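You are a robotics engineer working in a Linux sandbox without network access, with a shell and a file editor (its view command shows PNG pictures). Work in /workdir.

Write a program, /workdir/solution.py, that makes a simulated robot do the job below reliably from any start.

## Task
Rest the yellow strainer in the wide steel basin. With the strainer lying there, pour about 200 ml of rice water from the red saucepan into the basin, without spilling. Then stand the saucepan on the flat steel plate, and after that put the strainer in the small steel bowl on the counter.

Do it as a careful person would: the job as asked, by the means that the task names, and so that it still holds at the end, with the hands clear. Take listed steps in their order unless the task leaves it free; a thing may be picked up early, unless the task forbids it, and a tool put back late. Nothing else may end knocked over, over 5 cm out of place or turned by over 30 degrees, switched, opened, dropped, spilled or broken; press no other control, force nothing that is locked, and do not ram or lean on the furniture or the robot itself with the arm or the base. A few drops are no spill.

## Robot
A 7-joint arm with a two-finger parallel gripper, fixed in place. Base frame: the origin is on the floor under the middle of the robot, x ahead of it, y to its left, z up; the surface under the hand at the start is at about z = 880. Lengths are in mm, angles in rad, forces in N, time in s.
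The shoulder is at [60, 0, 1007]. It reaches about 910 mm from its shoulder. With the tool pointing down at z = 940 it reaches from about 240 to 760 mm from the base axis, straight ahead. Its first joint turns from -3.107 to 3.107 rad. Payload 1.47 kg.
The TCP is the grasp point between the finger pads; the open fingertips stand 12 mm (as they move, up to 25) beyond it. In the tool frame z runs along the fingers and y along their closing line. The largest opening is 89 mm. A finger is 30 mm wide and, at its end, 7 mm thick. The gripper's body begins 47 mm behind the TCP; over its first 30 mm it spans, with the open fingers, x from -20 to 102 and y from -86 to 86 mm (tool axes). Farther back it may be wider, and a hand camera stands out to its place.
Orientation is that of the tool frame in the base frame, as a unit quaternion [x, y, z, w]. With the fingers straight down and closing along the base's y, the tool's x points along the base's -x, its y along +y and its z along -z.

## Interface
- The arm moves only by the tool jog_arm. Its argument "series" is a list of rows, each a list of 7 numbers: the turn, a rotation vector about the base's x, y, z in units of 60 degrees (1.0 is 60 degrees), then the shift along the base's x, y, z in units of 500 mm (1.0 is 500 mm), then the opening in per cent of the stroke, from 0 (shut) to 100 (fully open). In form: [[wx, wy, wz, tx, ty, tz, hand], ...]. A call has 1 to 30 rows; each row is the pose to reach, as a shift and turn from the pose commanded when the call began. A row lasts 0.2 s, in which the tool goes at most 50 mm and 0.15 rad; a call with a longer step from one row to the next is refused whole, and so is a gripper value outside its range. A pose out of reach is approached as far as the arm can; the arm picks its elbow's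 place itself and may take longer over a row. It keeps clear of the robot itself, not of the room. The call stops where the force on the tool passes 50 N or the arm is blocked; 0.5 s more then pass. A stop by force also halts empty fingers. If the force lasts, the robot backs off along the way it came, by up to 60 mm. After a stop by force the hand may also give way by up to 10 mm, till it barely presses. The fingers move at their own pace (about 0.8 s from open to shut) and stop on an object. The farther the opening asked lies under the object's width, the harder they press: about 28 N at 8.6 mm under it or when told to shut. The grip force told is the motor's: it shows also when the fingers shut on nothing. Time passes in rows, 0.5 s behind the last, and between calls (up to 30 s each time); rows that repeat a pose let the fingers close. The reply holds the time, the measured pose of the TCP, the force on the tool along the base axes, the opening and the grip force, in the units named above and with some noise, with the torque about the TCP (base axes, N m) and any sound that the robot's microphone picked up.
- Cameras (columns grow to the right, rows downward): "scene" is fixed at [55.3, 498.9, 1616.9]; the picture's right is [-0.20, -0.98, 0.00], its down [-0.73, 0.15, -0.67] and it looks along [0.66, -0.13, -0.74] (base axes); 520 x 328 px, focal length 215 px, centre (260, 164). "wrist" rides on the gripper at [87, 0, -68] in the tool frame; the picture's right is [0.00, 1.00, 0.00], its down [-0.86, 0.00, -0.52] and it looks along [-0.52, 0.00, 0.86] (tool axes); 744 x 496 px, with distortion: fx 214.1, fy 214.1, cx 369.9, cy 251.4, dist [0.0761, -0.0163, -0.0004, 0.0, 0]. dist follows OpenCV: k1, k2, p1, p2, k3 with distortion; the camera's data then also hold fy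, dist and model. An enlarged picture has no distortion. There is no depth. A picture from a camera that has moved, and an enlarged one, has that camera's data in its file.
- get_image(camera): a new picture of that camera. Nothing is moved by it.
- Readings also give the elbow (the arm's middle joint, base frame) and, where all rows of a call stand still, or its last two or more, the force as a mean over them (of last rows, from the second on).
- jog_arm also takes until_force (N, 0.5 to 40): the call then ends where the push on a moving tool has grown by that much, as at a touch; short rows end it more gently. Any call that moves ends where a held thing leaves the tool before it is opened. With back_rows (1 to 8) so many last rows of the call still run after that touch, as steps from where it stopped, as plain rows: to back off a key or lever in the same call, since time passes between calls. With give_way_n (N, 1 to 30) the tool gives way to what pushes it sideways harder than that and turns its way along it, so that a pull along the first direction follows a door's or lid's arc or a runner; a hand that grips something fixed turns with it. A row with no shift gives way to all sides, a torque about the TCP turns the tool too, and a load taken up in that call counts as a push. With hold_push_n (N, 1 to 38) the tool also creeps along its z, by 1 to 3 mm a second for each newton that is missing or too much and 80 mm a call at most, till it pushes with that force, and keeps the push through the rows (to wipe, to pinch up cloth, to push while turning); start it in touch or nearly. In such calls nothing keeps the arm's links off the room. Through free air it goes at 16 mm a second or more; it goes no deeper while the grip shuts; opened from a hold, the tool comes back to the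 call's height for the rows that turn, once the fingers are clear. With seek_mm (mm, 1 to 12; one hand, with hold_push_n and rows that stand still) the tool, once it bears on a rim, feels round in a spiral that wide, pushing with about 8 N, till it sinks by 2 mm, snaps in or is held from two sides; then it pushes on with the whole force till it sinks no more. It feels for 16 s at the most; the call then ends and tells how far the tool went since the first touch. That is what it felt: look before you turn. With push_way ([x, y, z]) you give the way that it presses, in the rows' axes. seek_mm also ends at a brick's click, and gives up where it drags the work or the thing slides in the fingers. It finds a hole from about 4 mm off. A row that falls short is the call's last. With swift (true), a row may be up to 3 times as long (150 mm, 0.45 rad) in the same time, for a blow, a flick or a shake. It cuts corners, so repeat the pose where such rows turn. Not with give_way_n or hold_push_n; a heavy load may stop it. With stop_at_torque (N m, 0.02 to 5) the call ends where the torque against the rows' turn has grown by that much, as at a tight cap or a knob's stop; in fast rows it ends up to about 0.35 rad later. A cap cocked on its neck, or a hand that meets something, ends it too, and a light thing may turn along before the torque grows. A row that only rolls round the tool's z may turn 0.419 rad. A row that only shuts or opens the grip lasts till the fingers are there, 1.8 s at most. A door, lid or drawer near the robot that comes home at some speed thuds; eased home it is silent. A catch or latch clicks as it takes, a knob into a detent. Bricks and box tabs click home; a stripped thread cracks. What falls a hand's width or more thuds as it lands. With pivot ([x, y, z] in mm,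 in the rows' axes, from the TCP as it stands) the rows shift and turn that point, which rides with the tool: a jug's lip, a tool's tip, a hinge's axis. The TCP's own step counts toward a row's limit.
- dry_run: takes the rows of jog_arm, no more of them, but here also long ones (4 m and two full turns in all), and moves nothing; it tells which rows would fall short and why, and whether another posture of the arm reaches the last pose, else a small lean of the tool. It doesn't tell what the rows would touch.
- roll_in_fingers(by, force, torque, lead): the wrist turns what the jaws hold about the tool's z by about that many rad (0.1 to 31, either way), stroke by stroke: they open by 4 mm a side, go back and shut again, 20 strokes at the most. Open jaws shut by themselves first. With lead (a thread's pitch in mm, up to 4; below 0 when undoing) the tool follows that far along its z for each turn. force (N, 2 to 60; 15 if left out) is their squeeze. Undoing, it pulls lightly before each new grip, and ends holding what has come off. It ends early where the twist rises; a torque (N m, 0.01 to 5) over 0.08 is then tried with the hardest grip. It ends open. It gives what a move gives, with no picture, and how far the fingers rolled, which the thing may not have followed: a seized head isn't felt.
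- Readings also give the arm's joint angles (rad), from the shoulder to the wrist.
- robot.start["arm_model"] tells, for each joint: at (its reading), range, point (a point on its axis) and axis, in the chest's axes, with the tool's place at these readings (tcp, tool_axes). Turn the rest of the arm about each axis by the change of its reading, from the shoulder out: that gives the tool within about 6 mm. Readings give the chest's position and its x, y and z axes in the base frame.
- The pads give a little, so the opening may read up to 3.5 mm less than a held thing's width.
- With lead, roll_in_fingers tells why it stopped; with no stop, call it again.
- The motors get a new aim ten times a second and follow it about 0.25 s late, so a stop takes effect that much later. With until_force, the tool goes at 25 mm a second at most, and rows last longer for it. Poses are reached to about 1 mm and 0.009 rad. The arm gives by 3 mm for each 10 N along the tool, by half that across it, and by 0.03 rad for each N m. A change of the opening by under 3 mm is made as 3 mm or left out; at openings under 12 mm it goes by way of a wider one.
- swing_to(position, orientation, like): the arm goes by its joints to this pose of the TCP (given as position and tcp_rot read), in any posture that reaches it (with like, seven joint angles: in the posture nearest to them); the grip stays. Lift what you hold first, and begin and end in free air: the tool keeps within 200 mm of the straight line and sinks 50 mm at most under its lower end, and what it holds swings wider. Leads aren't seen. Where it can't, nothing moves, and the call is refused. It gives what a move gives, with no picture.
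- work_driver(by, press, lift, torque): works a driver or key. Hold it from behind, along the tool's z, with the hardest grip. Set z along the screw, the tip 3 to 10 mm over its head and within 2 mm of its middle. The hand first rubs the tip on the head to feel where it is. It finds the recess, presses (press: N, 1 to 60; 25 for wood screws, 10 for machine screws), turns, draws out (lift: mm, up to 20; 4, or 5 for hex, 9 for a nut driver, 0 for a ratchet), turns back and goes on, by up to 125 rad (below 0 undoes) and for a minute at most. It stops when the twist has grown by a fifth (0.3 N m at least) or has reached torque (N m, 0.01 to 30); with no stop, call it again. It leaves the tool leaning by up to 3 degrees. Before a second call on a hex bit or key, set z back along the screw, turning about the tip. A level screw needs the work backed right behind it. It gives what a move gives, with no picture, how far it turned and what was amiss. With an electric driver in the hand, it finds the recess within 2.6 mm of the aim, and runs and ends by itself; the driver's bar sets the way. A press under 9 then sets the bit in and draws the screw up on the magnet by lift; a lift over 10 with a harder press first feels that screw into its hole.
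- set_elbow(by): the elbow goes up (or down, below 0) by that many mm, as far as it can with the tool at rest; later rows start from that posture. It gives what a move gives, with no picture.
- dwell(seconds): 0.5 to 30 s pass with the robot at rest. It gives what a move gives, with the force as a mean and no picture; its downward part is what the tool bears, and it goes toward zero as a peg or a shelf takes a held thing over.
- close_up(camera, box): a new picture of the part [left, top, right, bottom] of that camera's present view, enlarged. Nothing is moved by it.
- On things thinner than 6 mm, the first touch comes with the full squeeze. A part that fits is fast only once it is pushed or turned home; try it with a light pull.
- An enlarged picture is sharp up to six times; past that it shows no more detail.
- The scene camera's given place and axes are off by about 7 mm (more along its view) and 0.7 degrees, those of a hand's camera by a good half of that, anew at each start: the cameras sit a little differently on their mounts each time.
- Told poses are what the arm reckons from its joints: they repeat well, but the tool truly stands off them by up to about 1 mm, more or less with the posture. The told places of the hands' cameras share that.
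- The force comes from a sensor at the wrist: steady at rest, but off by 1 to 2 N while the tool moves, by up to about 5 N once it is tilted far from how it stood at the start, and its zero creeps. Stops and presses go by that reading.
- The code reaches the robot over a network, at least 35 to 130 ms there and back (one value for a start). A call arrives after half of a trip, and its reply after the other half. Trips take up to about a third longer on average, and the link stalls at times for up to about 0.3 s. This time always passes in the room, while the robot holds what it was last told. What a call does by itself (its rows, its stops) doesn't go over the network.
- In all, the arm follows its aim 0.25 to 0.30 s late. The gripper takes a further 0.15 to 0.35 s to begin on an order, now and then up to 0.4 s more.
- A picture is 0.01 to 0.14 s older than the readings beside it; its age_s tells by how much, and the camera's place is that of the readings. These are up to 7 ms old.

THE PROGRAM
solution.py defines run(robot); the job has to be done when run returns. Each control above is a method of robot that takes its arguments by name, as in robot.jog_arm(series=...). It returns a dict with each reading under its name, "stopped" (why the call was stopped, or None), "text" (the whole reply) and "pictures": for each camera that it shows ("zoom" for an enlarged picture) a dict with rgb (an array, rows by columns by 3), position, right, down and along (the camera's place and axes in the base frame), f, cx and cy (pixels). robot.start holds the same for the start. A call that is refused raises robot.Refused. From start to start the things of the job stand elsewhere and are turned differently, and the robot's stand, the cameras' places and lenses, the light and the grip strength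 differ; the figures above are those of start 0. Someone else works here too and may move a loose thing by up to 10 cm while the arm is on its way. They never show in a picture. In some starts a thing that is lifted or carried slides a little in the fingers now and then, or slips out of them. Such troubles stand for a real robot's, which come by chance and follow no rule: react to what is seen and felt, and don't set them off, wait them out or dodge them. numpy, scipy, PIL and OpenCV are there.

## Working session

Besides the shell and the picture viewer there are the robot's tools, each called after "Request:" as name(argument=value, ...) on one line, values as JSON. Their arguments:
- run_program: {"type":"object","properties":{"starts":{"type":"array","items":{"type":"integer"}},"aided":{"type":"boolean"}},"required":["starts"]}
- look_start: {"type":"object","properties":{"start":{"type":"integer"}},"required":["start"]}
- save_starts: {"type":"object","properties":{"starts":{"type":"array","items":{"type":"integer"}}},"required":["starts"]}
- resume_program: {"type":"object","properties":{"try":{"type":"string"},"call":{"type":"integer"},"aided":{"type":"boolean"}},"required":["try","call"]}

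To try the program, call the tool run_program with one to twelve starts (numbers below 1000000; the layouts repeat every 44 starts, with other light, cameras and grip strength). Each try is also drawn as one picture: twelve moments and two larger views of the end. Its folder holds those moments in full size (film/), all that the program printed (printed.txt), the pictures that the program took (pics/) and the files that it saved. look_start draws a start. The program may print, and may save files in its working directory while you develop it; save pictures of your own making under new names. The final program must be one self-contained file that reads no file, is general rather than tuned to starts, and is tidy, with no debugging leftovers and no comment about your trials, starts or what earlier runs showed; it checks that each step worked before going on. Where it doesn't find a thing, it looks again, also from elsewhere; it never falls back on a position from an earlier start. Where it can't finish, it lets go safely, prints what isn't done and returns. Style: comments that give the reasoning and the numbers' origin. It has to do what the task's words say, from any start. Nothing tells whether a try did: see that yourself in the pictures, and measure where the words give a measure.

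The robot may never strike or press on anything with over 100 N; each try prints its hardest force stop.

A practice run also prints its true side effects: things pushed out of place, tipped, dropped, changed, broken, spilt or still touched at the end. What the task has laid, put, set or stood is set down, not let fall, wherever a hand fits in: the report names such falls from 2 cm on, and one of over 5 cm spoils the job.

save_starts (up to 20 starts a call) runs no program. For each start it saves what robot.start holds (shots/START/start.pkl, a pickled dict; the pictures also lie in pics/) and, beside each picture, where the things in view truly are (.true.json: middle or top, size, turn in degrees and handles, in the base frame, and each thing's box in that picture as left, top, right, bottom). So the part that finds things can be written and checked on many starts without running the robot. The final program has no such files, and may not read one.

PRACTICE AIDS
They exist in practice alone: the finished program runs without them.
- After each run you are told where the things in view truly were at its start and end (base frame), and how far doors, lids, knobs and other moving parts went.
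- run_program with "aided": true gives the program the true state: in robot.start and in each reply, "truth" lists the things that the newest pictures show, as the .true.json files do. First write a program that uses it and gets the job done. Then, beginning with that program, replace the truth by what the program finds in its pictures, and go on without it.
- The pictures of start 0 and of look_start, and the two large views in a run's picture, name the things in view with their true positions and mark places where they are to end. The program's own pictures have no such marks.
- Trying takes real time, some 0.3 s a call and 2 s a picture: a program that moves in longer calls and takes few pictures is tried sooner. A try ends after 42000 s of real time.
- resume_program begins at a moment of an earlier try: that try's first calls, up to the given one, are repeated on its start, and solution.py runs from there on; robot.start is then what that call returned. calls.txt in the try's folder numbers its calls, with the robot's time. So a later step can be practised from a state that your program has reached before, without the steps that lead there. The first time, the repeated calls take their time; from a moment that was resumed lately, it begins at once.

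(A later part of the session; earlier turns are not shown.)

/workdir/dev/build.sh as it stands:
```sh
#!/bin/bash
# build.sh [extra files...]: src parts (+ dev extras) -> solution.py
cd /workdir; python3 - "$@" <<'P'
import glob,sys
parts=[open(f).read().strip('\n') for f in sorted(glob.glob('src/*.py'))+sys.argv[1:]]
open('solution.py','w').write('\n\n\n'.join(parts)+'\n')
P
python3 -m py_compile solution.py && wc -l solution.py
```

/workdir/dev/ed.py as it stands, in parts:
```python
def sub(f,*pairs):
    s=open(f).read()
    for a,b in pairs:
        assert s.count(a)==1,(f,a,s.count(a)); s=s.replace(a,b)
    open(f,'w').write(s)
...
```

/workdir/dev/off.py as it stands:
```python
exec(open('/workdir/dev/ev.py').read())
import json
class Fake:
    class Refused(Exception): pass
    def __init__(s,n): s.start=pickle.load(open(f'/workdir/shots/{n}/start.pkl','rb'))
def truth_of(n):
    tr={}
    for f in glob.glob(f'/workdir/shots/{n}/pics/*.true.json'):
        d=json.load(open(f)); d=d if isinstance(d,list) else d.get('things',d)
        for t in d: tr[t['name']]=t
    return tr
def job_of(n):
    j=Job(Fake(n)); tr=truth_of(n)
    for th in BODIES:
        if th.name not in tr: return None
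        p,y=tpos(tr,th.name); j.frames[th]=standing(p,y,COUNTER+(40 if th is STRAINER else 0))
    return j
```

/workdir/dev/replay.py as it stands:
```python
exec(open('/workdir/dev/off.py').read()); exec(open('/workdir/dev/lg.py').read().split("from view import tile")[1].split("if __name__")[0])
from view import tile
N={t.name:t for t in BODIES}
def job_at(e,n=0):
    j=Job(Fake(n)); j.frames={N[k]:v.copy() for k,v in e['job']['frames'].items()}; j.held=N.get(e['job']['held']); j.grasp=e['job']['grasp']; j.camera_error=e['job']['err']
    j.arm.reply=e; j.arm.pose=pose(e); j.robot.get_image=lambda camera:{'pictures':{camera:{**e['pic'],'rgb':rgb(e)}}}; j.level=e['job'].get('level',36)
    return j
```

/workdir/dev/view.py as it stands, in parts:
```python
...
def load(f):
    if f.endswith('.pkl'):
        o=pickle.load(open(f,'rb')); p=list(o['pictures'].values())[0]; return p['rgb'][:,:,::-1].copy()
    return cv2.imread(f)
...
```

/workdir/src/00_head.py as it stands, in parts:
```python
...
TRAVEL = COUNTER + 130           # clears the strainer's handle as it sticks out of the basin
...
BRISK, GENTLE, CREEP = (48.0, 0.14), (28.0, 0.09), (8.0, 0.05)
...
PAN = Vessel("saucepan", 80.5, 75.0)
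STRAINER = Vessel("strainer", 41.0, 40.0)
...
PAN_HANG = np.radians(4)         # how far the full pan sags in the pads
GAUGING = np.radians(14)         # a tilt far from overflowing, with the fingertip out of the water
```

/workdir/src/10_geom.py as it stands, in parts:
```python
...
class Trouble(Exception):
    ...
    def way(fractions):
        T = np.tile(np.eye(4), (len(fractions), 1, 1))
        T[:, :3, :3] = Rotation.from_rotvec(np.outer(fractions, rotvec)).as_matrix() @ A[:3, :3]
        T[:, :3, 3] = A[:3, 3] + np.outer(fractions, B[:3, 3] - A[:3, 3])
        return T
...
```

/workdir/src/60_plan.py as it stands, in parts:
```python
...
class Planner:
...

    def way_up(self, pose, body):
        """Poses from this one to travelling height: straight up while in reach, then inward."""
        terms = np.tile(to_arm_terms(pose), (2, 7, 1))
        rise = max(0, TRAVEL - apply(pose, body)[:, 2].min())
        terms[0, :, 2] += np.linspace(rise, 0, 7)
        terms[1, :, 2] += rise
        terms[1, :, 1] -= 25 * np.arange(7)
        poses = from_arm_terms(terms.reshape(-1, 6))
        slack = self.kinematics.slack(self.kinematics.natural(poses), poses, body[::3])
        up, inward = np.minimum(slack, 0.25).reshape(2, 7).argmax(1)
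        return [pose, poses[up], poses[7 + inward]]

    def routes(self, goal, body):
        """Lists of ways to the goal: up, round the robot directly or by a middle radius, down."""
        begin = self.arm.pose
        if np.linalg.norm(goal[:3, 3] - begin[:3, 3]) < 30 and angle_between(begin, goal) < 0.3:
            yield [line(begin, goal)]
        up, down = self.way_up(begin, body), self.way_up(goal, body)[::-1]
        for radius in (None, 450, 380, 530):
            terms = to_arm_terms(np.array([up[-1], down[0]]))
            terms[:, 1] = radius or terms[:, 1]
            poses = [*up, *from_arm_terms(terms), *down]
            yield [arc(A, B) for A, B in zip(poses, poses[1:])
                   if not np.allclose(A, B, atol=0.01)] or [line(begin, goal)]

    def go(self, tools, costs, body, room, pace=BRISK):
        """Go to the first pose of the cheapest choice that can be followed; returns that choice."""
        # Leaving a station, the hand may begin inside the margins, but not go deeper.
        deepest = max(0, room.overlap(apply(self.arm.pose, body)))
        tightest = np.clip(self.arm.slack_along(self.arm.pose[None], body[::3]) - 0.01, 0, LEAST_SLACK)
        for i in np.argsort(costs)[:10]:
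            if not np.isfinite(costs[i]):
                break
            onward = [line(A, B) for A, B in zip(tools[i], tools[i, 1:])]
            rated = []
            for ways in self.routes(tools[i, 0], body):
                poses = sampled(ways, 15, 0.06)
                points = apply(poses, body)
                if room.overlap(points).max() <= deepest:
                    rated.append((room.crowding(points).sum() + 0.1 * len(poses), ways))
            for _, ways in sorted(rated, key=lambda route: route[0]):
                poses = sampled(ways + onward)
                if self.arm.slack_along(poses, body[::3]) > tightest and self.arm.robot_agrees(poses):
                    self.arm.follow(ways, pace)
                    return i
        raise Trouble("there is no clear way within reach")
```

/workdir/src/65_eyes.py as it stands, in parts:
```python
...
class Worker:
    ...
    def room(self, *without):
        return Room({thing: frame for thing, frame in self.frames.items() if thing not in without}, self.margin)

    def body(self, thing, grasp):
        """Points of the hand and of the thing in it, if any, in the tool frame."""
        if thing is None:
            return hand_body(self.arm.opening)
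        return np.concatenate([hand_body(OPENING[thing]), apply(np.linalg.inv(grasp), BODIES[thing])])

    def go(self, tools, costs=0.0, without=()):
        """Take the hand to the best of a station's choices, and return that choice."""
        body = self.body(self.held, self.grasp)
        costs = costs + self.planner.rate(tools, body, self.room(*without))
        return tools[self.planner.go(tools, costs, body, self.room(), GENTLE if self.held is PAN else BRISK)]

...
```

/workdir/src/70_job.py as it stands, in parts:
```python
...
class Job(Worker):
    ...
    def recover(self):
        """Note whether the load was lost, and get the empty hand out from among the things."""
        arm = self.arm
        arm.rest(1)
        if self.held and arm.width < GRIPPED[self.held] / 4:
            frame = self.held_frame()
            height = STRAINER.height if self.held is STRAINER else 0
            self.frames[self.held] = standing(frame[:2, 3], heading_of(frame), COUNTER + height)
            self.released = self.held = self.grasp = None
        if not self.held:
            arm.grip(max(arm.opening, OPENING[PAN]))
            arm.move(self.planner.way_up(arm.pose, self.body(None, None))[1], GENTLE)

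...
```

```bash
cd /workdir; cat src/40_view.py src/50_room.py
```

```text
# ---------------------------------------------------------------- pictures

class View:
    """A picture with its camera, and a mask of the pixels that show the room."""

    def __init__(self, picture):
        self.rgb = np.asarray(picture["rgb"], np.float32)
        self.position = np.asarray(picture["position"], float)
        self.axes = np.array([picture["right"], picture["down"], picture["along"]], float)
        self.focal = np.array([picture["f"], picture.get("fy") or picture["f"]], float)
        self.centre = np.array([picture["cx"], picture["cy"]], float)
        self.dist = np.zeros(5) if picture.get("dist") is None else np.asarray(picture["dist"], float)
        self.free = np.ones(self.rgb.shape[:2], np.float32)
        # Green tells steel and the pan's grey lip from both the counter and the red wall;
        # its logarithm makes edges independent of the light.
        self.light = np.log(self.rgb[..., 1] + 12)
        red, green, blue = np.moveaxis(self.rgb, -1, 0)
        self.yellow = (np.minimum(red, green) - blue) / (green + 40)
        self.red = (red - green) / (red + green + 40)

    def correct(self, error):
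        """Apply a mounting error: a shift and a turn, both in the camera's own axes."""
        self.position = self.position + error[:3] @ self.axes
        self.axes = Rotation.from_rotvec(error[3:]).as_matrix() @ self.axes

    def project(self, points):
        """Pixels of base-frame points; those behind or far beside the camera land outside."""
        local = (np.asarray(points, float) - self.position) @ self.axes.T
        depth = np.maximum(local[..., 2], 1e-3)
        x, y = local[..., 0] / depth, local[..., 1] / depth
        k1, k2, p1, p2, k3 = self.dist
        r2 = np.minimum(x * x + y * y, 4.0)      # the lens model folds back beyond this
        gain = 1 + r2 * (k1 + r2 * (k2 + r2 * k3))
        if self.dist.any():
            x, y = (x * gain + 2 * p1 * x * y + p2 * (r2 + 2 * x * x),
                    y * gain + 2 * p2 * x * y + p1 * (r2 + 2 * y * y))
        return np.clip(np.stack([x, y], -1) * self.focal + self.centre - 0.5, -5000, 5000)

    def sample(self, points, *images):
        """Each image's values at the points, and last whether the point is in sight."""
        uv = self.project(points).astype(np.float32)
        flat = uv.reshape(-1, 2)
        flat = np.pad(flat, ((0, -len(flat) % 1000), (0, 0))).reshape(-1, 1000, 2)
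        count, shape = uv[..., 0].size, uv.shape[:-1]
        values = [cv2.remap(image, flat, None, cv2.INTER_LINEAR, borderMode=cv2.BORDER_REPLICATE)
                  for image in images]
        values.append(cv2.remap(self.free, flat, None, cv2.INTER_LINEAR) > 0.99)
        return [value.ravel()[:count].reshape(shape) for value in values]

    def hide(self, corners, margin):
        """Mask the convex body with these corners, grown by that many mm at its distance."""
        pairs = np.linspace(corners[:, None], corners[None], 5).reshape(-1, 3)
        pairs = pairs[(pairs - self.position) @ self.axes[2] > 5]
        if len(pairs) < 3:
            return
        hull = cv2.convexHull(self.project(pairs).round().astype(np.int32))
        grow = margin * self.focal[0] / np.linalg.norm(corners.mean(0) - self.position)
        cv2.fillConvexPoly(self.free, hull, 0)
        cv2.polylines(self.free, [hull], True, 0, max(1, int(2 * grow)))

    def hide_hand(self, tool, width):
        """Mask the fingers, their links and the gripper's body."""
        def body(*outline, half=16):
            return apply(tool, [(x, y, z) for y, z in outline for x in (-half, half)])

        inner, tip = width / 2, fingertip(width)
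        for side in (1, -1):
            self.hide(body((side * inner, tip), (side * (inner + 8), tip),
                           (side * inner, tip - 50), (side * (inner + 15), tip - 50)), 5)
            self.hide(body((side * (inner + 3), tip - 45), (side * (inner + 22), tip - 45),
                           (side * 10, -80), (side * (inner + 45), -70), half=18), 5)
        self.hide(body((-55, -49), (55, -49), (-55, -90), (55, -90), half=38), 1)


def fingertip(width):
    """How far the fingertips stand beyond the TCP: 24.3 mm shut (by touch), 12 mm open."""
    return 24.3 - 12.3 * (width / STROKE) ** 2


def grid(low, high, z, step):
    x, y = np.meshgrid(np.arange(low[0], high[0], step), np.arange(low[1], high[1], step))
    return np.stack([x, y, np.full_like(x, z)], -1)


def rim_scores(views, vessel, low, high, step=2.0):
    """For each place between low and high, the share of a vessel's rim that shows there.

    Every rim is lighter inside than out, so the picture's slope points at its middle.
    """
    n = int(vessel.radius / step) + 3
    plane = grid(np.subtract(low, n * step), np.add(high, n * step), COUNTER + vessel.height, step)
    x, y = np.meshgrid(np.arange(-n, n + 1.0), np.arange(-n, n + 1.0))
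    distance = np.hypot(x, y) + 1e-9
    ring = np.maximum(0, 1 - np.abs(distance - vessel.radius / step))
    ring /= ring.sum()
    total, sight = 0, 0
    for view in views:
        light, seen = view.sample(plane, view.light)
        seen = cv2.erode(seen.astype(np.float32), np.ones((5, 5)))
        light = cv2.GaussianBlur(light, (0, 0), 1.0)
        gx, gy = (cv2.Sobel(light, cv2.CV_32F, *order) / (8 * step) for order in ((1, 0), (0, 1)))
        weight = seen / (np.hypot(gx, gy) + 0.03)        # strong edges all count alike
        score = -(cv2.filter2D(gx * weight, -1, ring * x / distance)
                  + cv2.filter2D(gy * weight, -1, ring * y / distance))
        if len(views) > 1:                               # views disagree by the camera's error
            score = 0.9 * cv2.dilate(score, np.ones((5, 5))) + 0.1 * score
        total, sight = total + score, sight + cv2.filter2D(seen, -1, ring)
    inner = np.s_[n:-n, n:-n]
    return plane[inner][..., :2], (total / (sight + 0.25))[inner]


def find_edges(view, images, points, normals, reach, span=3.0):
    """Along each normal, where the images together fall most over the span.

    Returns the offsets in mm, and the falls as shares of the first image's value.
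    """
    offsets, n = np.arange(-reach - span / 2, reach + span / 2 + 0.01, 0.25), round(span / 0.25)
    *values, seen = view.sample(points[:, None] + offsets[:, None] * normals[:, None], *images)
    values = np.array([cv2.GaussianBlur(value, (0, 0), sigmaX=2, sigmaY=0.01) for value in values])
    before, after = values[..., :-n], values[..., n:]
    falls = np.maximum(before - after, 0).sum(0)
    best = falls.argmax(1)
    rows = np.arange(len(points))
    share = falls[rows, best] / (np.maximum(before, after)[0, rows, best] + 12)
    inside = seen.all(1) & (best > 0) & (best < falls.shape[1] - 1)
    return offsets[best] + span / 2, np.where(inside, share, 0)


def across_sight(eye, points, normals):
    """The normals of a flat outline, turned about it till they are square to the line of sight."""
    across = np.cross(np.cross(Z, normals), points - eye)
    across *= np.sign((across * normals).sum(-1, keepdims=True))
    return across / np.linalg.norm(across, axis=-1, keepdims=True)


def robust_fit(A, b, scale, prior, guess=None):
    """Least squares that gives up on points a few scales off; also returns the inliers.

    Without a guess to judge the points by, the first rounds trust nearly all of them.
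    """
    misses, widths = (0 * b, (8, 8, 4, 2, 1, 1)) if guess is None else (b - A @ guess, (4, 2, 1, 1))
    for width in widths:
        weight = 1 / (1 + (misses / (scale * width)) ** 2) ** 2
        solution = np.linalg.solve(A.T @ (A * weight[:, None]) + np.diag(prior), A.T @ (b * weight))
        misses = b - A @ solution
    return solution, np.abs(misses) < 2 * scale


def fit_rim(view, vessel, centre, reach=6):
    """A rim's middle and its edge points; None unless enough of the right circle shows."""
    normals = circle(1.0, n=120)
    radius = vessel.radius
    for reach in (reach, 4, 3):
        points = np.r_[centre, COUNTER + vessel.height] + radius * normals
        offsets, falls = find_edges(view, [view.rgb[..., 1]], points, normals, reach)
        good = np.flatnonzero(falls > 0.1)
        if len(good) < 35:
            return None
        A = np.c_[normals[good, :2], np.ones(len(good))]
        change, inliers = robust_fit(A, offsets[good], 0.8, prior=[1e-3, 1e-3, 3.0])
        centre, radius = centre + change[:2], radius + change[2]
    in_sight = view.sample(points)[0].sum()
    if inliers.sum() < max(35, 0.55 * in_sight) or abs(radius / vessel.radius - 1) > 0.05:
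        return None
    return centre, (points + offsets[:, None] * normals)[good[inliers]]


def rule_out(places, scores, vessel, others):
    """No two vessels share a place; a round floor inside a bigger one isn't a rim."""
    for other, place in others.items():
        scores[np.linalg.norm(places - place, axis=-1) < vessel.radius + other.radius - 60] = -1


def find_rim(view, vessel, near, reach, others=None):
    """A vessel within reach (mm) of a place, as fit_rim gives it."""
    places, scores = rim_scores([view], vessel, near - reach, near + reach)
    rule_out(places, scores, vessel, others or {})
    fits = []
    for _ in range(3):                                   # a glint can outscore the rim
        peak = places.reshape(-1, 2)[scores.argmax()]
        scores[np.linalg.norm(places - peak, axis=-1) < 8] = -1
        fits.append(fit_rim(view, vessel, peak))
    return max(filter(None, fits), key=lambda fit: len(fit[1]), default=None)


def find_vessels(views):
    """The places of those vessels whose rims show in these views.

    The plainest rim goes first, and rules its place out for the rest.
    """
    places = {}
    for vessel in (BASIN, PLATE, PAN, BOWL):
        spots, scores = rim_scores(views, vessel, MAP_LOW, MAP_HIGH, 3.0)
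        rule_out(spots, scores, vessel, places)
        for _ in range(3):
            peak = spots.reshape(-1, 2)[scores.argmax()]
            scores[np.linalg.norm(spots - peak, axis=-1) < 30] = -1
            if any(find_rim(view, vessel, peak, 16) for view in views):
                places[vessel] = peak
                break
    return places


def mounting_error(views, places):
    """The hand camera's error that makes the rims agree between the views."""
    vessels, sightings = list(places), []
    for view in views:
        for i, vessel in enumerate(vessels):
            found = find_rim(view, vessel, places[vessel], 20)
            if found:
                sightings.append((view, i, (found[1][::3] - view.position) @ view.axes.T))

    def misfit(unknowns):
        error, things = unknowns[:6], unknowns[6:].reshape(-1, 3)
        spin = Rotation.from_rotvec(error[3:]).as_matrix()
        # The priors are the stated mounting errors; an edge shows within a mm of its rim.
        out = [error / ([5.0] * 3 + [0.008] * 3), things[:, 2] / 0.3, things[:, :2].ravel() / 50]
        for view, i, rays in sightings:
            eye, rays = view.position + error[:3] @ view.axes, rays @ spin @ view.axes
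            hits = eye[:2] + rays[:, :2] * (COUNTER + vessels[i].height - eye[2]) / rays[:, 2:]
            out.append(np.linalg.norm(hits - places[vessels[i]] - things[i, :2], axis=1)
                       - vessels[i].radius - things[i, 2])
        return np.concatenate(out)

    return least_squares(misfit, np.zeros(6 + 3 * len(vessels)), loss="soft_l1", x_scale="jac").x[:6]
# ---------------------------------------------------------------- bodies and free room

def hand_body(width):
    """Points on the fingers, their links, the gripper's body and the camera."""
    tip, half = fingertip(width), width / 2
    points = [segment([x, -18, -47], [x, 18, -47], 3) for x in (-20, 20, 60, 102)]
    for side in (1, -1):
        points.append(segment([-5, side * (half + 7), tip], [5, side * (half + 7), tip], 2))
        for x in (-15, 15):
            points.append(segment([x, side * (half + 7), tip], [x, side * (half + 20), -25], 4))
            points.append(segment([x, side * (half + 20), -25], [x, side * (half + 42), -50], 3))
        points.append(segment([-40, side * 50, -60], [-45, side * 50, -150], 3))
        points.append(segment([40, side * 50, -60], [100, side * 25, -90], 3))
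    return np.concatenate(points)


def pan_body():
    """Points on the pan's outside, at most 12 mm apart."""
    points = [circle(np.interp(z, *PAN_OUTSIDE), z, 44) for z in np.linspace(0, PAN.height, 8)]
    points += [circle(radius, 0, 36) for radius in (12, 24, 36, 48, 60)]
    radii = np.linspace(PAN.radius, HANDLE_RISE[0][-1], 15)
    for y, drop in ((-11, 0), (11, 0), (0, 14)):
        points.append(np.c_[radii, np.full(15, y), np.interp(radii, *HANDLE_RISE) - drop])
    return np.concatenate(points)


def strainer_body():
    return np.concatenate([strainer_outline()[0], circle(CUP_FOOT, -STRAINER.height, 16)])


BODIES = {STRAINER: strainer_body(), PAN: pan_body(),
          **{vessel: circle(vessel.radius - 2, vessel.height, 120) for vessel in (BASIN, BOWL, PLATE)}}


def displacement(thing, A, B):
    """How far the farthest point of a thing moves from one frame to the other."""
    return np.linalg.norm(apply(A, BODIES[thing]) - apply(B, BODIES[thing]), axis=1).max()


def disc(radius):
    n = 2 * int(radius / MAP_CELL) + 1
    return cv2.getStructuringElement(cv2.MORPH_ELLIPSE, (n, n))


def map_cells(points):
    """Row and column on the room's maps for each point."""
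    last = np.ceil(np.subtract(MAP_HIGH, MAP_LOW) / MAP_CELL) - 1
    cells = np.clip(np.rint((points[..., :2] - MAP_LOW) / MAP_CELL), 0, last).astype(int)
    return cells[..., 1], cells[..., 0]


class Room:
    """How high the job's things stand, seen from above, with a margin round them and half of it above."""

    def __init__(self, frames, margin):
        tops = np.full(grid(MAP_LOW, MAP_HIGH, 0.0, MAP_CELL).shape[:2], COUNTER - 10, np.float32)
        for thing, frame in frames.items():
            points = apply(frame, BODIES[thing])
            np.maximum.at(tops, map_cells(points), points[:, 2] + margin / 2)
        self.tops = cv2.dilate(tops, disc(margin))
        self.wide = cv2.dilate(tops, disc(32))

    def overlap(self, points):
        """How far each set of points has to rise to be clear; below 0 if it is clear."""
        return (self.tops[map_cells(points)] - points[..., 2]).max(-1)

    def crowding(self, points):
        """0 for points with room to spare; more for a near miss, and for reaching far out.

        Glasses and bottles stand toward the wall and are hard to see, so everything is
        kept on the robot's side and high where there is a choice.
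        """
        wide, z = self.wide[map_cells(points)], points[..., 2]
        near = np.clip((wide + 10 - z) / 20, 0, 1) * (wide > COUNTER)
        out = np.maximum(0, np.linalg.norm(points[..., :2] - SHOULDER[:2], axis=-1) - 620) / 100
        return near.max(-1) + (out * np.interp(z, [TRAVEL - 20, TRAVEL + 250], [1, 0])).max(-1)
```

```bash
cd /workdir; cat src/45_things.py; cat dev/hook.py
```

```text
# ---------------------------------------------------------------- the strainer and the pan

def strainer_outline():
    """Points and outward normals of the strainer's flat top.

    Its frame sits in the middle of the cup's mouth, x along the handle.
    """
    cup = circle(1.0, n=48)
    cup = cup[np.abs(cup[:, 1]) > 0.5]                   # handle and loop cover the rest
    end = circle(1.0, n=14)
    tip, loop = end[end[:, 0] > 0.3], end[end[:, 0] < -0.3]
    points = [STRAINER.radius * cup, 13 * tip + (STRAINER_TIP - 13) * X, 13 * loop - 53 * X]
    normals = [cup, tip, loop]
    for side in (1, -1):
        along = np.linspace(58, 138, 14)
        points.append(np.c_[along, side * np.interp(along, *HANDLE_HALF_WIDTH), 0 * along])
        normals.append(np.tile(side * Y, (14, 1)))
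    return np.concatenate(points), np.concatenate(normals)


def strainer_frames(xy, headings, z, tilts):
    """Strainer frames with the handle raised by the tilts; the arguments broadcast."""
    x, y, headings, z, tilts = np.broadcast_arrays(xy[..., 0], xy[..., 1], headings, z, tilts)
    T = np.tile(np.eye(4), (x.size, 1, 1))
    T[:, :3, :3] = Rotation.from_euler("ZY", np.c_[headings.ravel(), -tilts.ravel()]).as_matrix()
    T[:, :3, 3] = np.c_[x.ravel(), y.ravel(), z.ravel()]
    return T


def resting_in(vessel, centre, xy, headings):
    """Frames of the strainer lying in a vessel.

    Its cup is on the floor and its handle on the rim, unless the loop reaches the rim
    too: then it hangs level.
    """
    offset = xy - centre
    along = offset[..., 0] * np.cos(headings) + offset[..., 1] * np.sin(headings)
    half_chord = np.sqrt(np.maximum((vessel.radius - 3) ** 2 - (offset ** 2).sum(-1) + along ** 2, 0))
    rim, tilts = vessel.height + HANDLE_THICKNESS, 0.2
    for _ in range(8):
        mouth = FLOOR + STRAINER.height * np.cos(tilts) + CUP_FOOT * np.sin(tilts)
        tilts = np.arctan2(np.maximum(rim - mouth, 0), np.maximum(half_chord - along, 45))
    hangs = (half_chord + along < LOOP_TIP - 2) & (rim > mouth)
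    return strainer_frames(xy, headings, COUNTER + np.where(hangs, rim, mouth), np.where(hangs, 0, tilts))


def strainer_scores(view, frames):
    """How well each frame puts yellow inside the outline and none outside; 1 is perfect."""
    points, normals = strainer_outline()
    yellow = cv2.GaussianBlur(np.clip((view.yellow - 0.08) / 0.16, 0, 1), (0, 0), 1.0)
    gap = np.clip(np.linalg.norm(frames[0, :3, 3] - view.position) / 80, 1.5, 4)     # about 3 pixels
    inside, seen = view.sample(apply(frames, points - gap * normals), yellow)
    outside, seen_too = view.sample(apply(frames, points + 1.5 * gap * normals), yellow)
    seen &= seen_too
    return ((inside - outside) * seen).sum(1) / (seen.sum(1) + 6)


def fit_strainer(view, frames, freedom):
    """The best of these frames, refined on the outline; None if the outline isn't there.

    freedom: how far the refining may shift (mm) and turn (rad) it, in its own axes.
    """
    frame = frames[strainer_scores(view, frames).argmax()]
    points, normals = strainer_outline()
    yellow = np.maximum(view.yellow, 0) * (view.rgb[..., 1] + 40)    # linear, so blur shifts no edge
    freedom, moved = np.r_[freedom, 0.5], np.zeros(7)                # the last: glare widens it
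    for reach in (9, 5, 3, 3):
        offsets, falls = find_edges(view, [yellow], apply(frame, points), normals @ frame[:3, :3].T, reach)
        good = falls > 0.2
        if good.sum() < 16:
            return None
        # A point that moves shows where its ray from the camera meets the top's plane.
        rays = points - apply(np.linalg.inv(frame), view.position)
        effect = normals - Z * ((normals * rays).sum(1) / rays[:, 2])[:, None]
        A = np.c_[effect, np.cross(points, effect), np.ones(len(points))][good]
        total, inliers = robust_fit(A, offsets[good] + A[:, :6] @ moved[:6], 0.9, 2.0 / freedom ** 2)
        frame = frame @ shift((total - moved)[:3]) @ turn((total - moved)[3:6])
        moved = total
    in_sight = view.sample(apply(frame, points))[0].sum()
    return frame if inliers.sum() >= max(16, 0.5 * in_sight) else None


def spread(centre, reach, step, turns=48):
    """Places round a centre, and headings, shaped to broadcast against each other."""
    places = grid(centre - reach, centre + reach + 1, 0.0, step)[..., :2].reshape(-1, 1, 2)
    return places, np.arange(turns) * 2 * np.pi / turns


def find_strainer_on_counter(view, low, high):
    """The strainer's frame where it stands on the counter between low and high, or None."""
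    plane = grid(low, high, COUNTER + STRAINER.height, 3.0)
    yellow, red, seen = view.sample(plane, view.yellow, view.red)
    blobs = ((yellow > 0.15) & (red < 0.08) & seen).astype(np.uint8)
    _, _, stats, middles = cv2.connectedComponentsWithStats(blobs)
    for i in 1 + np.argsort(-stats[1:, cv2.CC_STAT_AREA])[:3]:
        if stats[i, cv2.CC_STAT_AREA] * 9 < 2500:        # the whole top has about 7000 mm2
            break
        places, headings = spread(np.add(low, 3.0 * middles[i]), 48, 6.0)
        frame = fit_strainer(view, strainer_frames(places, headings, COUNTER + STRAINER.height, 0.0),
                             [20, 20, 1.5, 0.015, 0.015, 0.3])
        if frame is not None:
            return frame
    return None


def find_strainer_in(view, vessel, centre):
    places, headings = spread(centre, vessel.radius - 45, 5.0)
    return fit_strainer(view, resting_in(vessel, centre, places, headings), [20, 20, 3, 0.05, 0.04, 0.3])


def find_strainer_anywhere(views, places):
    """The strainer's frame, on the counter or else in one of the vessels at these places, or None."""
    frames = chain((find_strainer_on_counter(view, MAP_LOW, MAP_HIGH) for view in views[::-1]),
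                   (find_strainer_in(view, *place) for view in views for place in places.items()))
    return next((frame for frame in frames if frame is not None), None)


def find_handle(view, centre, foot):
    """The heading of the handle of the pan that stands there, or None unless one stands out."""
    frames = strainer_frames(centre, np.radians(np.arange(360)), COUNTER + foot, 0.0)
    light = cv2.medianBlur(view.light, 3)
    blue = cv2.medianBlur(np.log((view.rgb[..., 2] + 12) / (view.rgb[..., 0] + 12)), 3)

    def strips(radii, half, gap):
        """Light and blueness on the handle and on either side, for each heading and radius."""
        heights = np.interp(radii, *HANDLE_RISE)
        lanes = np.array([-gap - 3, -gap, -half, 0, half, gap, gap + 3])
        points = np.stack(np.broadcast_arrays(radii[:, None], lanes, heights[:, None]), -1)
        values = view.sample(apply(frames, points.reshape(-1, 3)), light, blue)
        lights, blues, seen = (v.reshape(360, len(radii), 7) for v in values)
        return [[v[..., 2:5].mean(-1) - v[..., side].mean(-1) for side in (np.s_[:2], np.s_[5:])]
                for v in (lights, blues)], lights[..., 2:5].mean(-1), seen.all(-1)

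    # The steel bracket is lighter than both its sides; the grip is dark and bluish.
    (steps, _), _, seen = strips(np.arange(84.0, 93, 2), 5, 14)
    bracket = (np.clip(np.minimum(*steps), 0, 1) * seen).mean(1)
    (steps, tints), level, seen = strips(np.arange(102.0, 222, 4), 6, 16)
    marks = np.clip(np.minimum(*tints) / 0.08, -0.5, 1) + np.clip(np.minimum(*np.abs(steps)) / 0.3, 0, 1)
    scores = bracket + (marks * seen * (level < np.log(170))).mean(1)
    best = scores.argmax()
    away = np.abs(wrap(np.radians(np.arange(360) - best))) > 0.3
    # A glint can pass for the bracket, which counts 1, so some of the grip has to show as well.
    return np.radians(best) if scores[best] > max(1.45, 1.4 * scores[away].max()) else None


def nudged(frame, pivot, spans, counts):
    """Frames on a grid of shifts along and turns about the pivot frame's x, y and z."""
    axes = [np.linspace(low, high, n) for (low, high), n in zip(spans, counts)]
    moves = np.stack(np.meshgrid(*axes), -1).reshape(-1, 6)
    T = np.tile(np.eye(4), (len(moves), 1, 1))
    T[:, :3, :3], T[:, :3, 3] = Rotation.from_rotvec(moves[:, 3:]).as_matrix(), moves[:, :3]
    return frame @ pivot @ T @ np.linalg.inv(pivot)


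def pan_circles(level, up):
    """The pan's lip, its foot, the shoulder inside the lip and the water's edge, in its own frame.

    level is the water's height over the foot, on the pan's axis; up is square to its surface.
    """
    normals = circle(1.0, n=120)
    shore = PAN_BORE, level - PAN_BORE * (normals @ up)[:, None] / up[2]
    return np.stack([radius * normals + z * Z for radius, z in (PAN_LIP, PAN_FOOT, PAN_SHOULDER, shore)])


def fit_pan(view, images, frame, pinch, level, slosh, slide):
    """Fit the held pan to the edges of its four circles: the share that fits, its frame, the level.

    The unknowns are a shift and a turn at the pinch, the level's change, and the slope of the
    water, which may be about as large as slosh. The fit begins at a slide (rise, swing, droop),
    or, if that is None, with the pan as it was and only the water changed.
    """
    def placed(unknowns):
        moved = frame @ pinch @ shift(unknowns[:3]) @ turn(unknowns[3:6]) @ np.linalg.inv(pinch)
        return moved, pan_circles(level + unknowns[6], moved[2, :3] + [*unknowns[7:], 0])

    def passing(points, z):
        """How far from the pan's axis the lines of sight to these points pass that height."""
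        return np.linalg.norm((points + (eye - points) * (z - points[:, 2:]) / (eye[2] - points[:, 2:]))[:, :2], axis=1)

    normals, unknowns = circle(1.0, n=120), np.r_[0.0, 0, slide or (0, 0, 0), 0, 0, 0, 0]
    # The water's two edges are so strong that they are found from far off; the others join later.
    for reach, scale, faint in ((25, 3, False), (15, 2, False), (8, 1, True), (5, 0.6, True), *[(3, 0.4, True)] * 2):
        moved, circles = placed(unknowns)
        eye, points = apply(np.linalg.inv(moved), view.position), apply(moved, circles)
        lip, foot, shoulder, shore = circles
        shows = view.sample(points)[0] & [
            np.full(len(lip), faint),
            faint & (normals @ eye > PAN.radius) & (passing(foot, PAN.height) > PAN.radius + 2),
            passing(shoulder, level) < PAN_BORE - 10,
            (passing(shore, PAN_SHOULDER[1]) < PAN_BORE) & (shore[:, 2] > FLOOR + 5)]
        across = across_sight(eye, circles, normals) @ moved[:3, :3].T
        # The lip's edge is sharper than the glints beside it.
        offsets, falls = np.swapaxes([find_edges(view, *edge, reach, span)
                                      for *edge, span in zip(images, points, across, (1.5, 3, 3, 3))], 0, 1)
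        good = shows & (falls > [[0.04], [0.04], [0.25], [0.25]])
        A = np.stack([((apply(*placed(unknowns + step)) - points) * across).sum(-1)[good] / 1e-3
                      for step in 1e-3 * np.eye(9)], 1)
        # The wall stays between the pads: it can slide down, swing and droop, but little else.
        freedom = np.array([2, 2, 20, 0.2, 0.2, 0.08, 30, slosh, slosh])
        if not faint:                                    # the water alone can't tell a slide from a new level
            freedom[:7] *= [1] * 6 + [1 / 6] if slide else [0.05] * 6 + [1]
        unknowns, inliers = robust_fit(A, offsets[good] + A @ unknowns, scale, (4 * scale / freedom) ** 2, unknowns)
    return inliers.sum() / max(shows.sum(), 60), placed(unknowns)[0], level + unknowns[6]


def find_pan_in_hand(view, frame, grasp, level, slosh):
    """The pan's frame in the fingers and its water level, or None.

    The lip is greener, and mostly lighter, than what lies behind it; the wall is red, the water light.
    """
    red, green = cv2.GaussianBlur(view.red, (0, 0), 1.0), view.rgb[..., 1].copy()
    images = [100 - 200 * np.minimum(red, 0.1), 10 * view.light, -5 * view.light], [100 + 100 * red], [green], [green]
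    pinch = shift(grasp[:3, 3]) @ turn(np.arctan2(grasp[1, 3], grasp[0, 3]) * Z)
    slides = [None, (0, 0, 0)] + [(-down, swing, -down / 150) for down in (10, 22) for swing in (0, 0.14, -0.14)]
    fits = []
    for slide in slides:
        fits.append(fit_pan(view, images, frame, pinch, level, slosh, slide))
        if fits[-1][0] > 0.8:
            break
    share, *found = max(fits, key=lambda fit: fit[0])
    return found if share > 0.45 else None


def find_strainer_in_hand(view, frame, grasp):
    """The strainer's frame in the fingers: it can slide, and swing about the closing line.

    It may be seen edge-on between the fingers, so its whole shadow is matched, not its outline.
    """
    parts = [np.r_[circle(STRAINER.radius, 0, 24), circle(CUP_FOOT, -STRAINER.height, 12)]]
    parts += [np.array([(x, side * half, z) for x, half in ends for side in (1, -1)
                        for z in (0, -HANDLE_THICKNESS)]) for ends in STRAINER_PIECES]
    cuts = np.cumsum([len(part) for part in parts])[:-1]
    # Glare and shade make the yellow pale, so pale pixels count for little either way.
    votes = (np.interp(view.yellow, [0, 0.08, 0.17, 0.25], [-1, -0.2, 0, 1]) * view.free)[::2, ::2].copy()

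    def scores_of(frames):
        """The share of the picture's yellow that each frame covers, less what else it covers."""
        scores = []
        for pixels in (4 * view.project(apply(frames, np.concatenate(parts)))).astype(np.int32):
            shadow = np.zeros(votes.shape, np.uint8)
            for part in np.split(pixels, cuts):
                cv2.fillConvexPoly(shadow, cv2.convexHull(part), 1, shift=3)
            scores.append(cv2.mean(votes, shadow)[0] * cv2.countNonZero(shadow))
        return np.array(scores) / (votes[votes > 0].sum() + 1)

    best, pinch = frame, shift(grasp[0, 3] * X)
    for slide, sink, swing, counts in ((12, (-8, 0), (-1.4, 0.4), (5, 1, 2, 1, 31, 1)),
                                       (6, (-4, 4), (-0.09, 0.09), (7, 1, 3, 1, 13, 1))):
        frames = nudged(best, pinch, [(-slide, slide), (0, 0), sink, (0, 0), swing, (0, 0)], counts)
        # Between the fingers many frames look alike. The least change wins then; a swing comes easier than a slide.
        slides = np.linalg.norm((frames @ pinch - frame @ pinch)[:, :3, 3], axis=1)
        scores = scores_of(frames) - slides / 70 - [angle_between(frame, F) / 8 for F in frames]
        best = frames[scores.argmax()]
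    return best if scores.max() > max(0.3, scores_of(frame[None])[0] + 0.03) else None


def is_at(view, thing, frame):
    """Whether the strainer or a steel vessel shows within 3 mm of this frame.

    None if too little of a vessel's place is in sight to tell.
    """
    frames = nudged(frame, np.eye(4), [(-3, 3)] * 2 + [(0, 0)] * 4, [5, 5, 1, 1, 1, 1])
    if thing is STRAINER:
        return strainer_scores(view, frames).max() > 0.45
    normals = circle(1.0, n=120)
    inside, seen = view.sample(apply(frames, (thing.radius - 2) * normals + thing.height * Z), view.light)
    outside, seen_too = view.sample(apply(frames, (thing.radius + 2) * normals + thing.height * Z), view.light)
    seen &= seen_too
    if seen.sum(1).min() < 12:
        return None
    return ((np.tanh((inside - outside) / 0.3) * seen).sum(1) / seen.sum(1)).max() > 0.45


# ---- dev hook
import pickle, inspect, traceback, time
np.set_printoptions(precision=2,suppress=True,linewidth=170)
LOG=[]; TRUTH={}
class Spy:
    def __init__(s,r): s._r=r; s.start=r.start; s.Refused=r.Refused; s.clock=0; s.note(r.start); s.last={k:r.start[k] for k in('clock','position','tcp_rot','grip_width','ft_force','joint angles')}
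    def note(s,o):
        for t in o.get('truth') or []: TRUTH[t['name']]=t
        s.clock=o.get('clock',s.clock)
    def __getattr__(s,n):
        f=getattr(s._r,n)
        def g(**k):
            o=f(**k)
            st=[x.function for x in inspect.stack(0)[1:9] if x.function not in('g','run','<module>','<lambda>','w')]
            if n=='dry_run':
                if 'would fall short' in o: print('  DRY',str(o['would fall short'])[:120])
                return o
            s.note(o)
            e={q:o.get(q) for q in('clock','position','tcp_rot','grip_width','grasp_force','ft_force','mean force','moment','joint angles','stopped','truth')}; e['call']=n; s.last={**getattr(s,'last',{}),**{k:v for k,v in e.items() if v is not None and k in('clock','position','tcp_rot','grip_width','ft_force','joint angles')}}; e.update(s.last); e['stack']=st
            if o.get('pictures'):
                p=dict(list(o['pictures'].values())[0]); p['rgb']=cv2.imencode('.png',p['rgb'])[1]; e['pic']=p
                e['job']=dict(frames={k.name:v.copy() for k,v in JOB.frames.items()},held=JOB.held and JOB.held.name,grasp=JOB.grasp,err=JOB.camera_error,level=JOB.level); e['camera']=k.get('camera')
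            LOG.append(e)
            if o.get('stopped') and 'set_down' not in st: print('  STOP',st[:4],o['stopped'][:90])
            if 'sound' in o['text'].lower() or 'heard' in o['text'].lower(): print('  SOUND',st[:4],[l for l in o['text'].split('\n') if 'sound' in l.lower() or 'heard' in l.lower()])
            return o
        return g
def tp(name):
    t=TRUTH.get(name)
    if not t: return None
    y=np.radians(t['yaw']); off={'saucepan':76,'strainer':43}.get(name,0)
    return np.array(t['centre'][:2])-off*np.array([np.cos(y),np.sin(y)]),y
def spy(cls,name,fn):
    f=getattr(cls,name)
    def w(s,*a,**k):
        r=f(s,*a,**k); fn(s,r,*a,**k); return r
    setattr(cls,name,w)
def _loc(j,r,thing,*a,**k):
    F=j.frames[thing]; t=tp(thing.name)
    bad=t is not None and np.linalg.norm(F[:2,3]-t[0])>5
    if VERB or bad: print(f'{j.robot.clock:5.0f} loc {thing.name[-6:]} {F[:3,3].round()} h{np.degrees(heading_of(F)):.0f} t{np.degrees(tilt_of(F)):.0f}', '' if t is None else f"err {np.linalg.norm(F[:2,3]-t[0]):.0f} {np.degrees(wrap(heading_of(F)-t[1])) if thing in(PAN,STRAINER) else 0:.0f} t{TRUTH[thing.name].get('tilt')}")
def _take(j,r,thing,*a,**k):
    g=j.grasp; t=to_arm_terms(g)
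    NOTE.append(f'{j.robot.clock:.0f}:{thing.name[:3]} phi{np.degrees(np.arctan2(g[1,3],g[0,3])):.0f} r{np.hypot(*g[:2,3]):.0f} tw{np.degrees(heading_of(g)):.0f} lean{np.degrees(t[5]):.0f} w{j.arm.width}')
VERB=0; NOTE=[]
_gl=Worker.glance
def _g(s):
    g=s.grasp; r=_gl(s)
    if g is not s.grasp:
        d=g@np.linalg.inv(s.grasp); m=displacement(s.held,np.eye(4),d)
        if m>10: NOTE.append(f'{s.robot.clock:.0f}:slid {m:.0f}mm {np.degrees(tilt_of(d)):.0f}deg')
    return r
Worker.glance=_g
spy(Job,'recognise',lambda j,r,v,t: r is None and NOTE.append('no '+t.name[-5:]))
spy(Job,'locate',_loc); spy(Job,'take',_take)
spy(Job,'still_there',lambda j,r,t: r or NOTE.append(f'{j.robot.clock:.0f}:gone {t.name[-5:]}'))
spy(Job,'moved_from_afar',lambda j,r,t: NOTE.append(f'afar{r:.0f}'))
def _ga(j,r):
    LOG[-1]['tag']='check'; NOTE.append(f"L{r[0]/ML_PER_MM:.1f} {r[1]:.0f}g")
spy(Job,'gauge',_ga)
def _tilt(j,r,frames,a,b,rate,**k):
    if rate!=2: return
    NOTE.append(f'tip{np.degrees(b):.1f}'); u=View(j.robot.start['pictures']['scene']).project(np.r_[j.place(BASIN),960])
    try: j.robot.close_up(camera='scene',box=[max(0,int(u[0]-48)),max(0,int(u[1]-30)),min(519,int(u[0]+48)),min(327,int(u[1]+30))]); LOG[-1]['tag']='stream'
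    except j.robot.Refused: pass
spy(Job,'tilt',_tilt)
def _ti(s,*a): NOTE.append(f'{JOB.robot.clock:.0f}:TROUBLE {a[0][:70]}'); Exception.__init__(s,*a)
Trouble.__init__=_ti
_init=Job.__init__
def _i(s,r):
    global JOB; JOB=s; _init(s,r)
Job.__init__=_i
_run=run
def run(robot):
    r=Spy(robot)
    try: _run(r)
    except Exception: print(traceback.format_exc()[-700:])
    finally: print(*NOTE,f'poured {JOB.poured:.0f} end {r.clock:.0f}',sep=' | '); pickle.dump(LOG,open('log.pkl','wb'))
```

```bash
cd /workdir; cat dev/t22.py; ls runs | tail -30; ls runs/026* | head -30; cat dev/ed.py
```

```text
exec(open('/workdir/dev/replay.py').read())
L=pickle.load(open(f'/workdir/runs/{sys.argv[1]}/log.pkl','rb'))
for i,e in enumerate(L):
    if 'pic' in e and int(sys.argv[2])<=e['clock']<=int(sys.argv[3]):
        t=truth(e); s=t.get('strainer'); b=t.get('steel basin'); F=pose(e)@np.linalg.inv(e['job']['grasp']) if e['job']['held']=='strainer' else e['job']['frames'].get('strainer')
        print(i,round(e['clock']),s and (s['centre'],s['yaw'],s['tilt']),b and b['centre'],'belief',apply(F,[43,0,-20]).round(),round(np.degrees(tilt_of(F))))
023_start27
023_start31
023_start5
023_start8
024_start1
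024_start12
024_start20
024_start22
024_start24
024_start27
024_start31
024_start4
024_start5
024_start6
024_start8
024_start9
025_start1
025_start5
026_start1022
026_start220059
026_start311
026_start396016
026_start43969
026_start4455
026_start46
026_start543198
026_start748019
026_start880027
026_start88014
026_start968023
runs/026_start1022:
calls.txt
film
film.png
log.pkl
pics
printed.txt
solution.py

runs/026_start220059:
calls.txt
film
film.png
log.pkl
pics
printed.txt
solution.py

runs/026_start311:
calls.txt
film
film.png
log.pkl
pics
printed.txt
solution.py

runs/026_start396016:
calls.txt
film
def sub(f,*pairs):
    s=open(f).read()
    for a,b in pairs:
        assert s.count(a)==1,(f,a,s.count(a)); s=s.replace(a,b)
    open(f,'w').write(s)
def cut(f,a,b,new):
    s=open(f).read(); i=s.index(a); j=s.index(b,i) if b else len(s); open(f,'w').write(s[:i]+new+s[j:])
```

```bash
cd /workdir; cat > dev/t25.py <<'P'
import pickle,glob,numpy as np
n=0
for f in sorted(glob.glob('/workdir/runs/02*/log.pkl')):
    L=pickle.load(open(f,'rb')); out=[]; prev=None
    for e in L:
        if 'pic' in e and e.get('truth') and 'job' in e:
            h=e['job']['held']
            t={x['name']:x for x in e['truth']}
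            if h=='strainer' and 'strainer' in t:
                if prev!='strainer': out.append([]); n+=1
                out[-1].append(t['strainer'].get('tilt') or 0)
            prev=h if (h!='strainer' or 'strainer' in t) else prev
    print(f.split('/')[-2],[round(max(o)) for o in out])
print(n)
P
python3 dev/t25.py
```

```text
020_start6 [22]
022_start0 [18, 21]
022_start1 [23]
022_start6 [26]
022_start7 [21]
023_start12 [18, 18]
023_start22 [19, 20]
023_start27 [22, 21]
023_start31 [21, 19]
023_start5 [18, 19]
023_start8 [19, 18]
024_start1 [19, 19]
024_start12 [19, 18]
024_start20 [19, 19]
024_start22 [19, 19]
024_start24 [19, 18]
024_start27 [27]
024_start31 [21, 19]
024_start4 [19, 19]
024_start5 [18]
024_start6 [23, 20]
024_start8 [19, 18]
024_start9 [22, 19]
026_start1022 [18, 18]
026_start220059 [19, 19]
026_start311 [0, 50, 17]
026_start396016 [24, 20]
026_start43969 [19, 19]
026_start4455 [18, 19]
026_start46 [18, 19]
026_start543198 [0, 21, 19]
026_start748019 [19, 18]
026_start880027 [0, 50, 23, 19]
026_start88014 [19, 19]
026_start968023 [21, 19]
68
```

```bash
cd /workdir; python3 - <<'P'
exec(open('dev/ed.py').read())
sub('src/00_head.py',("GAUGING = np.radians(14) ","""# Pace and least height on the way. The strainer still clears the rims if it swings down by 50 degrees.
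CARRYING = {None: (BRISK, TRAVEL), STRAINER: (BRISK, TRAVEL + 65), PAN: (GENTLE, TRAVEL)}
GAUGING = np.radians(14) """))
s=open('src/00_head.py').read()
a=s.index('# Pace and least'); b=s.index('GAUGING = ')
s=s[:a]+s[b:].rstrip('\n')+'\n'+s[a:b]
open('src/00_head.py','w').write(s)
sub('src/60_plan.py',
("def way_up(self, pose, body):","def way_up(self, pose, body, height):"),
('"""Poses from this one to travelling height: straight up','"""Poses from this one till the body is at that height: straight up'),
("rise = max(0, TRAVEL - apply","rise = max(0, height - apply"),
("def routes(self, goal, body):","def routes(self, goal, body, height):"),
("self.way_up(begin, body), self.way_up(goal, body)[::-1]","self.way_up(begin, body, height), self.way_up(goal, body, height)[::-1]"),
("def go(self, tools, costs, body, room, pace=BRISK):","def go(self, tools, costs, body, room, pace, height):"),
("self.routes(tools[i, 0], body)","self.routes(tools[i, 0], body, height)"))
sub('src/65_eyes.py',("self.room(), GENTLE if self.held is PAN else BRISK)]","self.room(), *CARRYING[self.held])]"))
sub('src/70_job.py',("self.body(None, None))[1]","self.body(None, None), TRAVEL)[1]"))
P
tail -8 src/00_head.py; grep -n "way_up\|routes(" dev/mock.py dev/hook.py; dev/build.sh; sed -n 1,200p dev/mock.py | head -120; nproc
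```

```text
TRIES = 7
GRIPPED = {STRAINER: 25.0, PAN: 5.2}         # the opening on the handle, and on the curved wall
OPENING = {STRAINER: 48.0, PAN: 33.0}        # 11 mm to spare on either side of the handle, or of the lip
PAN_PINCH = 72.0, 46.0           # radius, height: so deep that the flared lip rests on top of the pad
PAN_HANG = np.radians(4)         # how far the full pan sags in the pads
GAUGING = np.radians(14)         # a tilt far from overflowing, with the fingertip out of the water
# Pace and least height on the way. The strainer still clears the rims if it swings down by 50 degrees.
CARRYING = {None: (BRISK, TRAVEL), STRAINER: (BRISK, TRAVEL + 65), PAN: (GENTLE, TRAVEL)}
1675 solution.py
exec(open('/workdir/dev/off.py').read())
import traceback
class Sim(Fake):
    def __init__(s,n):
        super().__init__(n); s.k=Kinematics(s.start); s.q=np.array(s.start['joint angles']); s.T=Arm(s).pose; s.w=89; s.t=0; s.tp=None
        s.true=dict(job_of(n).frames); s.held=None; s.level=35.7; s.calls=0
    def reply(s,stop=None): s.calls+=1; return {'position':s.T[:3,3].tolist(),'tcp_rot':Rotation.from_matrix(s.T[:3,:3]).as_quat().tolist(),'joint angles':s.q.tolist(),'grip_width':s.w,'stopped':stop,'ft_force':[0,0,-s.level*.1766+np.random.randn()*.16]}
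    def jog_arm(s,series,until_force=None):
        assert 1<=len(series)<=30; B=s.T; P=[]
        for r in series:
            T=turn(np.array(r[:3])*np.pi/3)@B; T[:3,3]=B[:3,3]+500*np.array(r[3:6]); P.append(T)
        for a,b in zip([B]+P,P):
            if np.linalg.norm(a[:3,3]-b[:3,3])>50 or angle_between(a,b)>0.15: raise s.Refused('long step')
        for T in P:
            s.T=T; s.q=s.k.trace(s.q,[T])[0]; s.t+=0.2
            if s.held is PAN: s.level=min(s.level,30+BIAS-1.1*(np.degrees(tilt_of(T@np.linalg.inv(s.g)))-35.4))
        s.t+=0.6; o=series[-1][6]*.89
        if o==0 and not s.held:
            s.held=min((PAN,STRAINER),key=lambda t:np.linalg.norm(apply(s.true[t],BODIES[t])-s.T[:3,3],axis=1).min()); s.g=np.linalg.inv(s.true[s.held])@s.T; s.w=GRIPPED[s.held]
            if s.held is PAN and not s.tp: s.tp=s.t
        elif o>0:
            s.w=o
            if s.held:
                F=s.T@np.linalg.inv(s.g); F[2,3]+=11 if s.held is PAN else 22
                if s.held is STRAINER and tilt_of(F)>.1: F=resting_in(BASIN,s.true[BASIN][:2,3],F[:2,3]+OFF*F[:2,0],np.array(heading_of(F)))[0]
                s.true[s.held]=F; s.held=None
        return s.reply()
    def dwell(s,seconds): s.t+=seconds+.6; return s.reply()
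    def dry_run(s,series): return {}
    def swing_to(s,position,orientation,like): s.q=np.array(like); s.T=shift(position); s.T[:3,:3]=Rotation.from_quat(orientation).as_matrix(); return s.reply()
    def get_image(s,camera): return s.start
find_vessels=lambda v:{t:F[:2,3] for t,F in R.true.items() if t is not STRAINER}
find_strainer_anywhere=lambda v,p:R.true[STRAINER]
mounting_error=lambda v,p:np.zeros(6)
Worker.recognise=lambda s,v,t:R.true[t]
find_strainer_in_hand=lambda *a:None
find_pan_in_hand=lambda v,F,g,l,sl:[F,R.level]
is_at=lambda *a:True
_ti=Trouble.__init__
def ti(s,*a): print('   TROUBLE',*a,[f.name for f in traceback.extract_stack()[3:-1]]); _ti(s,*a)
Trouble.__init__=ti
for n in (range(32) if len(sys.argv)<2 else map(int,sys.argv[1].split(','))):
    BIAS=[0,2.5][n%2]; OFF=[12,5,-12][n%3]
    R=Sim(n); t0=time.time(); run(R); print(n,f'robot {R.t:.0f}s wet {R.t-(R.tp or 0):.0f}s calls {R.calls} poured {(35.7-R.level)*ML_PER_MM:.0f} cpu {time.time()-t0:.0f}',flush=True)
2
```

```bash
cd /workdir; (python3 dev/mock.py $(seq -s, 0 15) > /tmp/m1.txt 2>&1 &) ; timeout 570 python3 dev/mock.py $(seq -s, 16 31) > /tmp/m2.txt 2>&1; sleep 5; cat /tmp/m1.txt /tmp/m2.txt
```

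```text
0 robot 211s wet 137s calls 93 poured 199 cpu 9
1 robot 241s wet 158s calls 106 poured 186 cpu 11
2 robot 217s wet 147s calls 97 poured 199 cpu 12
3 robot 230s wet 153s calls 103 poured 193 cpu 12
4 robot 218s wet 140s calls 101 poured 199 cpu 11
5 robot 228s wet 155s calls 103 poured 192 cpu 10
6 robot 212s wet 132s calls 95 poured 199 cpu 10
7 robot 241s wet 157s calls 106 poured 186 cpu 7
8 robot 230s wet 149s calls 101 poured 199 cpu 10
9 robot 230s wet 148s calls 99 poured 193 cpu 10
10 robot 216s wet 144s calls 95 poured 199 cpu 15
11 robot 228s wet 148s calls 100 poured 185 cpu 9
12 robot 229s wet 151s calls 106 poured 199 cpu 14
13 robot 240s wet 159s calls 105 poured 185 cpu 9
14 robot 213s wet 142s calls 96 poured 199 cpu 11
15 robot 239s wet 160s calls 106 poured 193 cpu 7
16 robot 205s wet 135s calls 96 poured 199 cpu 12
17 robot 234s wet 157s calls 104 poured 182 cpu 12
18 robot 209s wet 135s calls 95 poured 199 cpu 9
19 robot 234s wet 159s calls 102 poured 190 cpu 12
20 robot 221s wet 141s calls 95 poured 199 cpu 12
21 robot 231s wet 156s calls 102 poured 192 cpu 11
22 robot 223s wet 143s calls 102 poured 199 cpu 10
23 robot 241s wet 154s calls 107 poured 188 cpu 7
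24 robot 231s wet 144s calls 98 poured 199 cpu 9
25 robot 228s wet 153s calls 106 poured 188 cpu 9
26 robot 208s wet 135s calls 97 poured 199 cpu 13
27 robot 233s wet 151s calls 109 poured 199 cpu 10
28 robot 197s wet 126s calls 92 poured 199 cpu 12
29 robot 246s wet 154s calls 107 poured 189 cpu 8
30 robot 207s wet 127s calls 95 poured 199 cpu 11
31 robot 257s wet 175s calls 113 poured 190 cpu 9
```

```bash
cd /workdir; dev/build.sh dev/hook.py; cp solution.py dev/solution_027.py
```

```text
1755 solution.py
```

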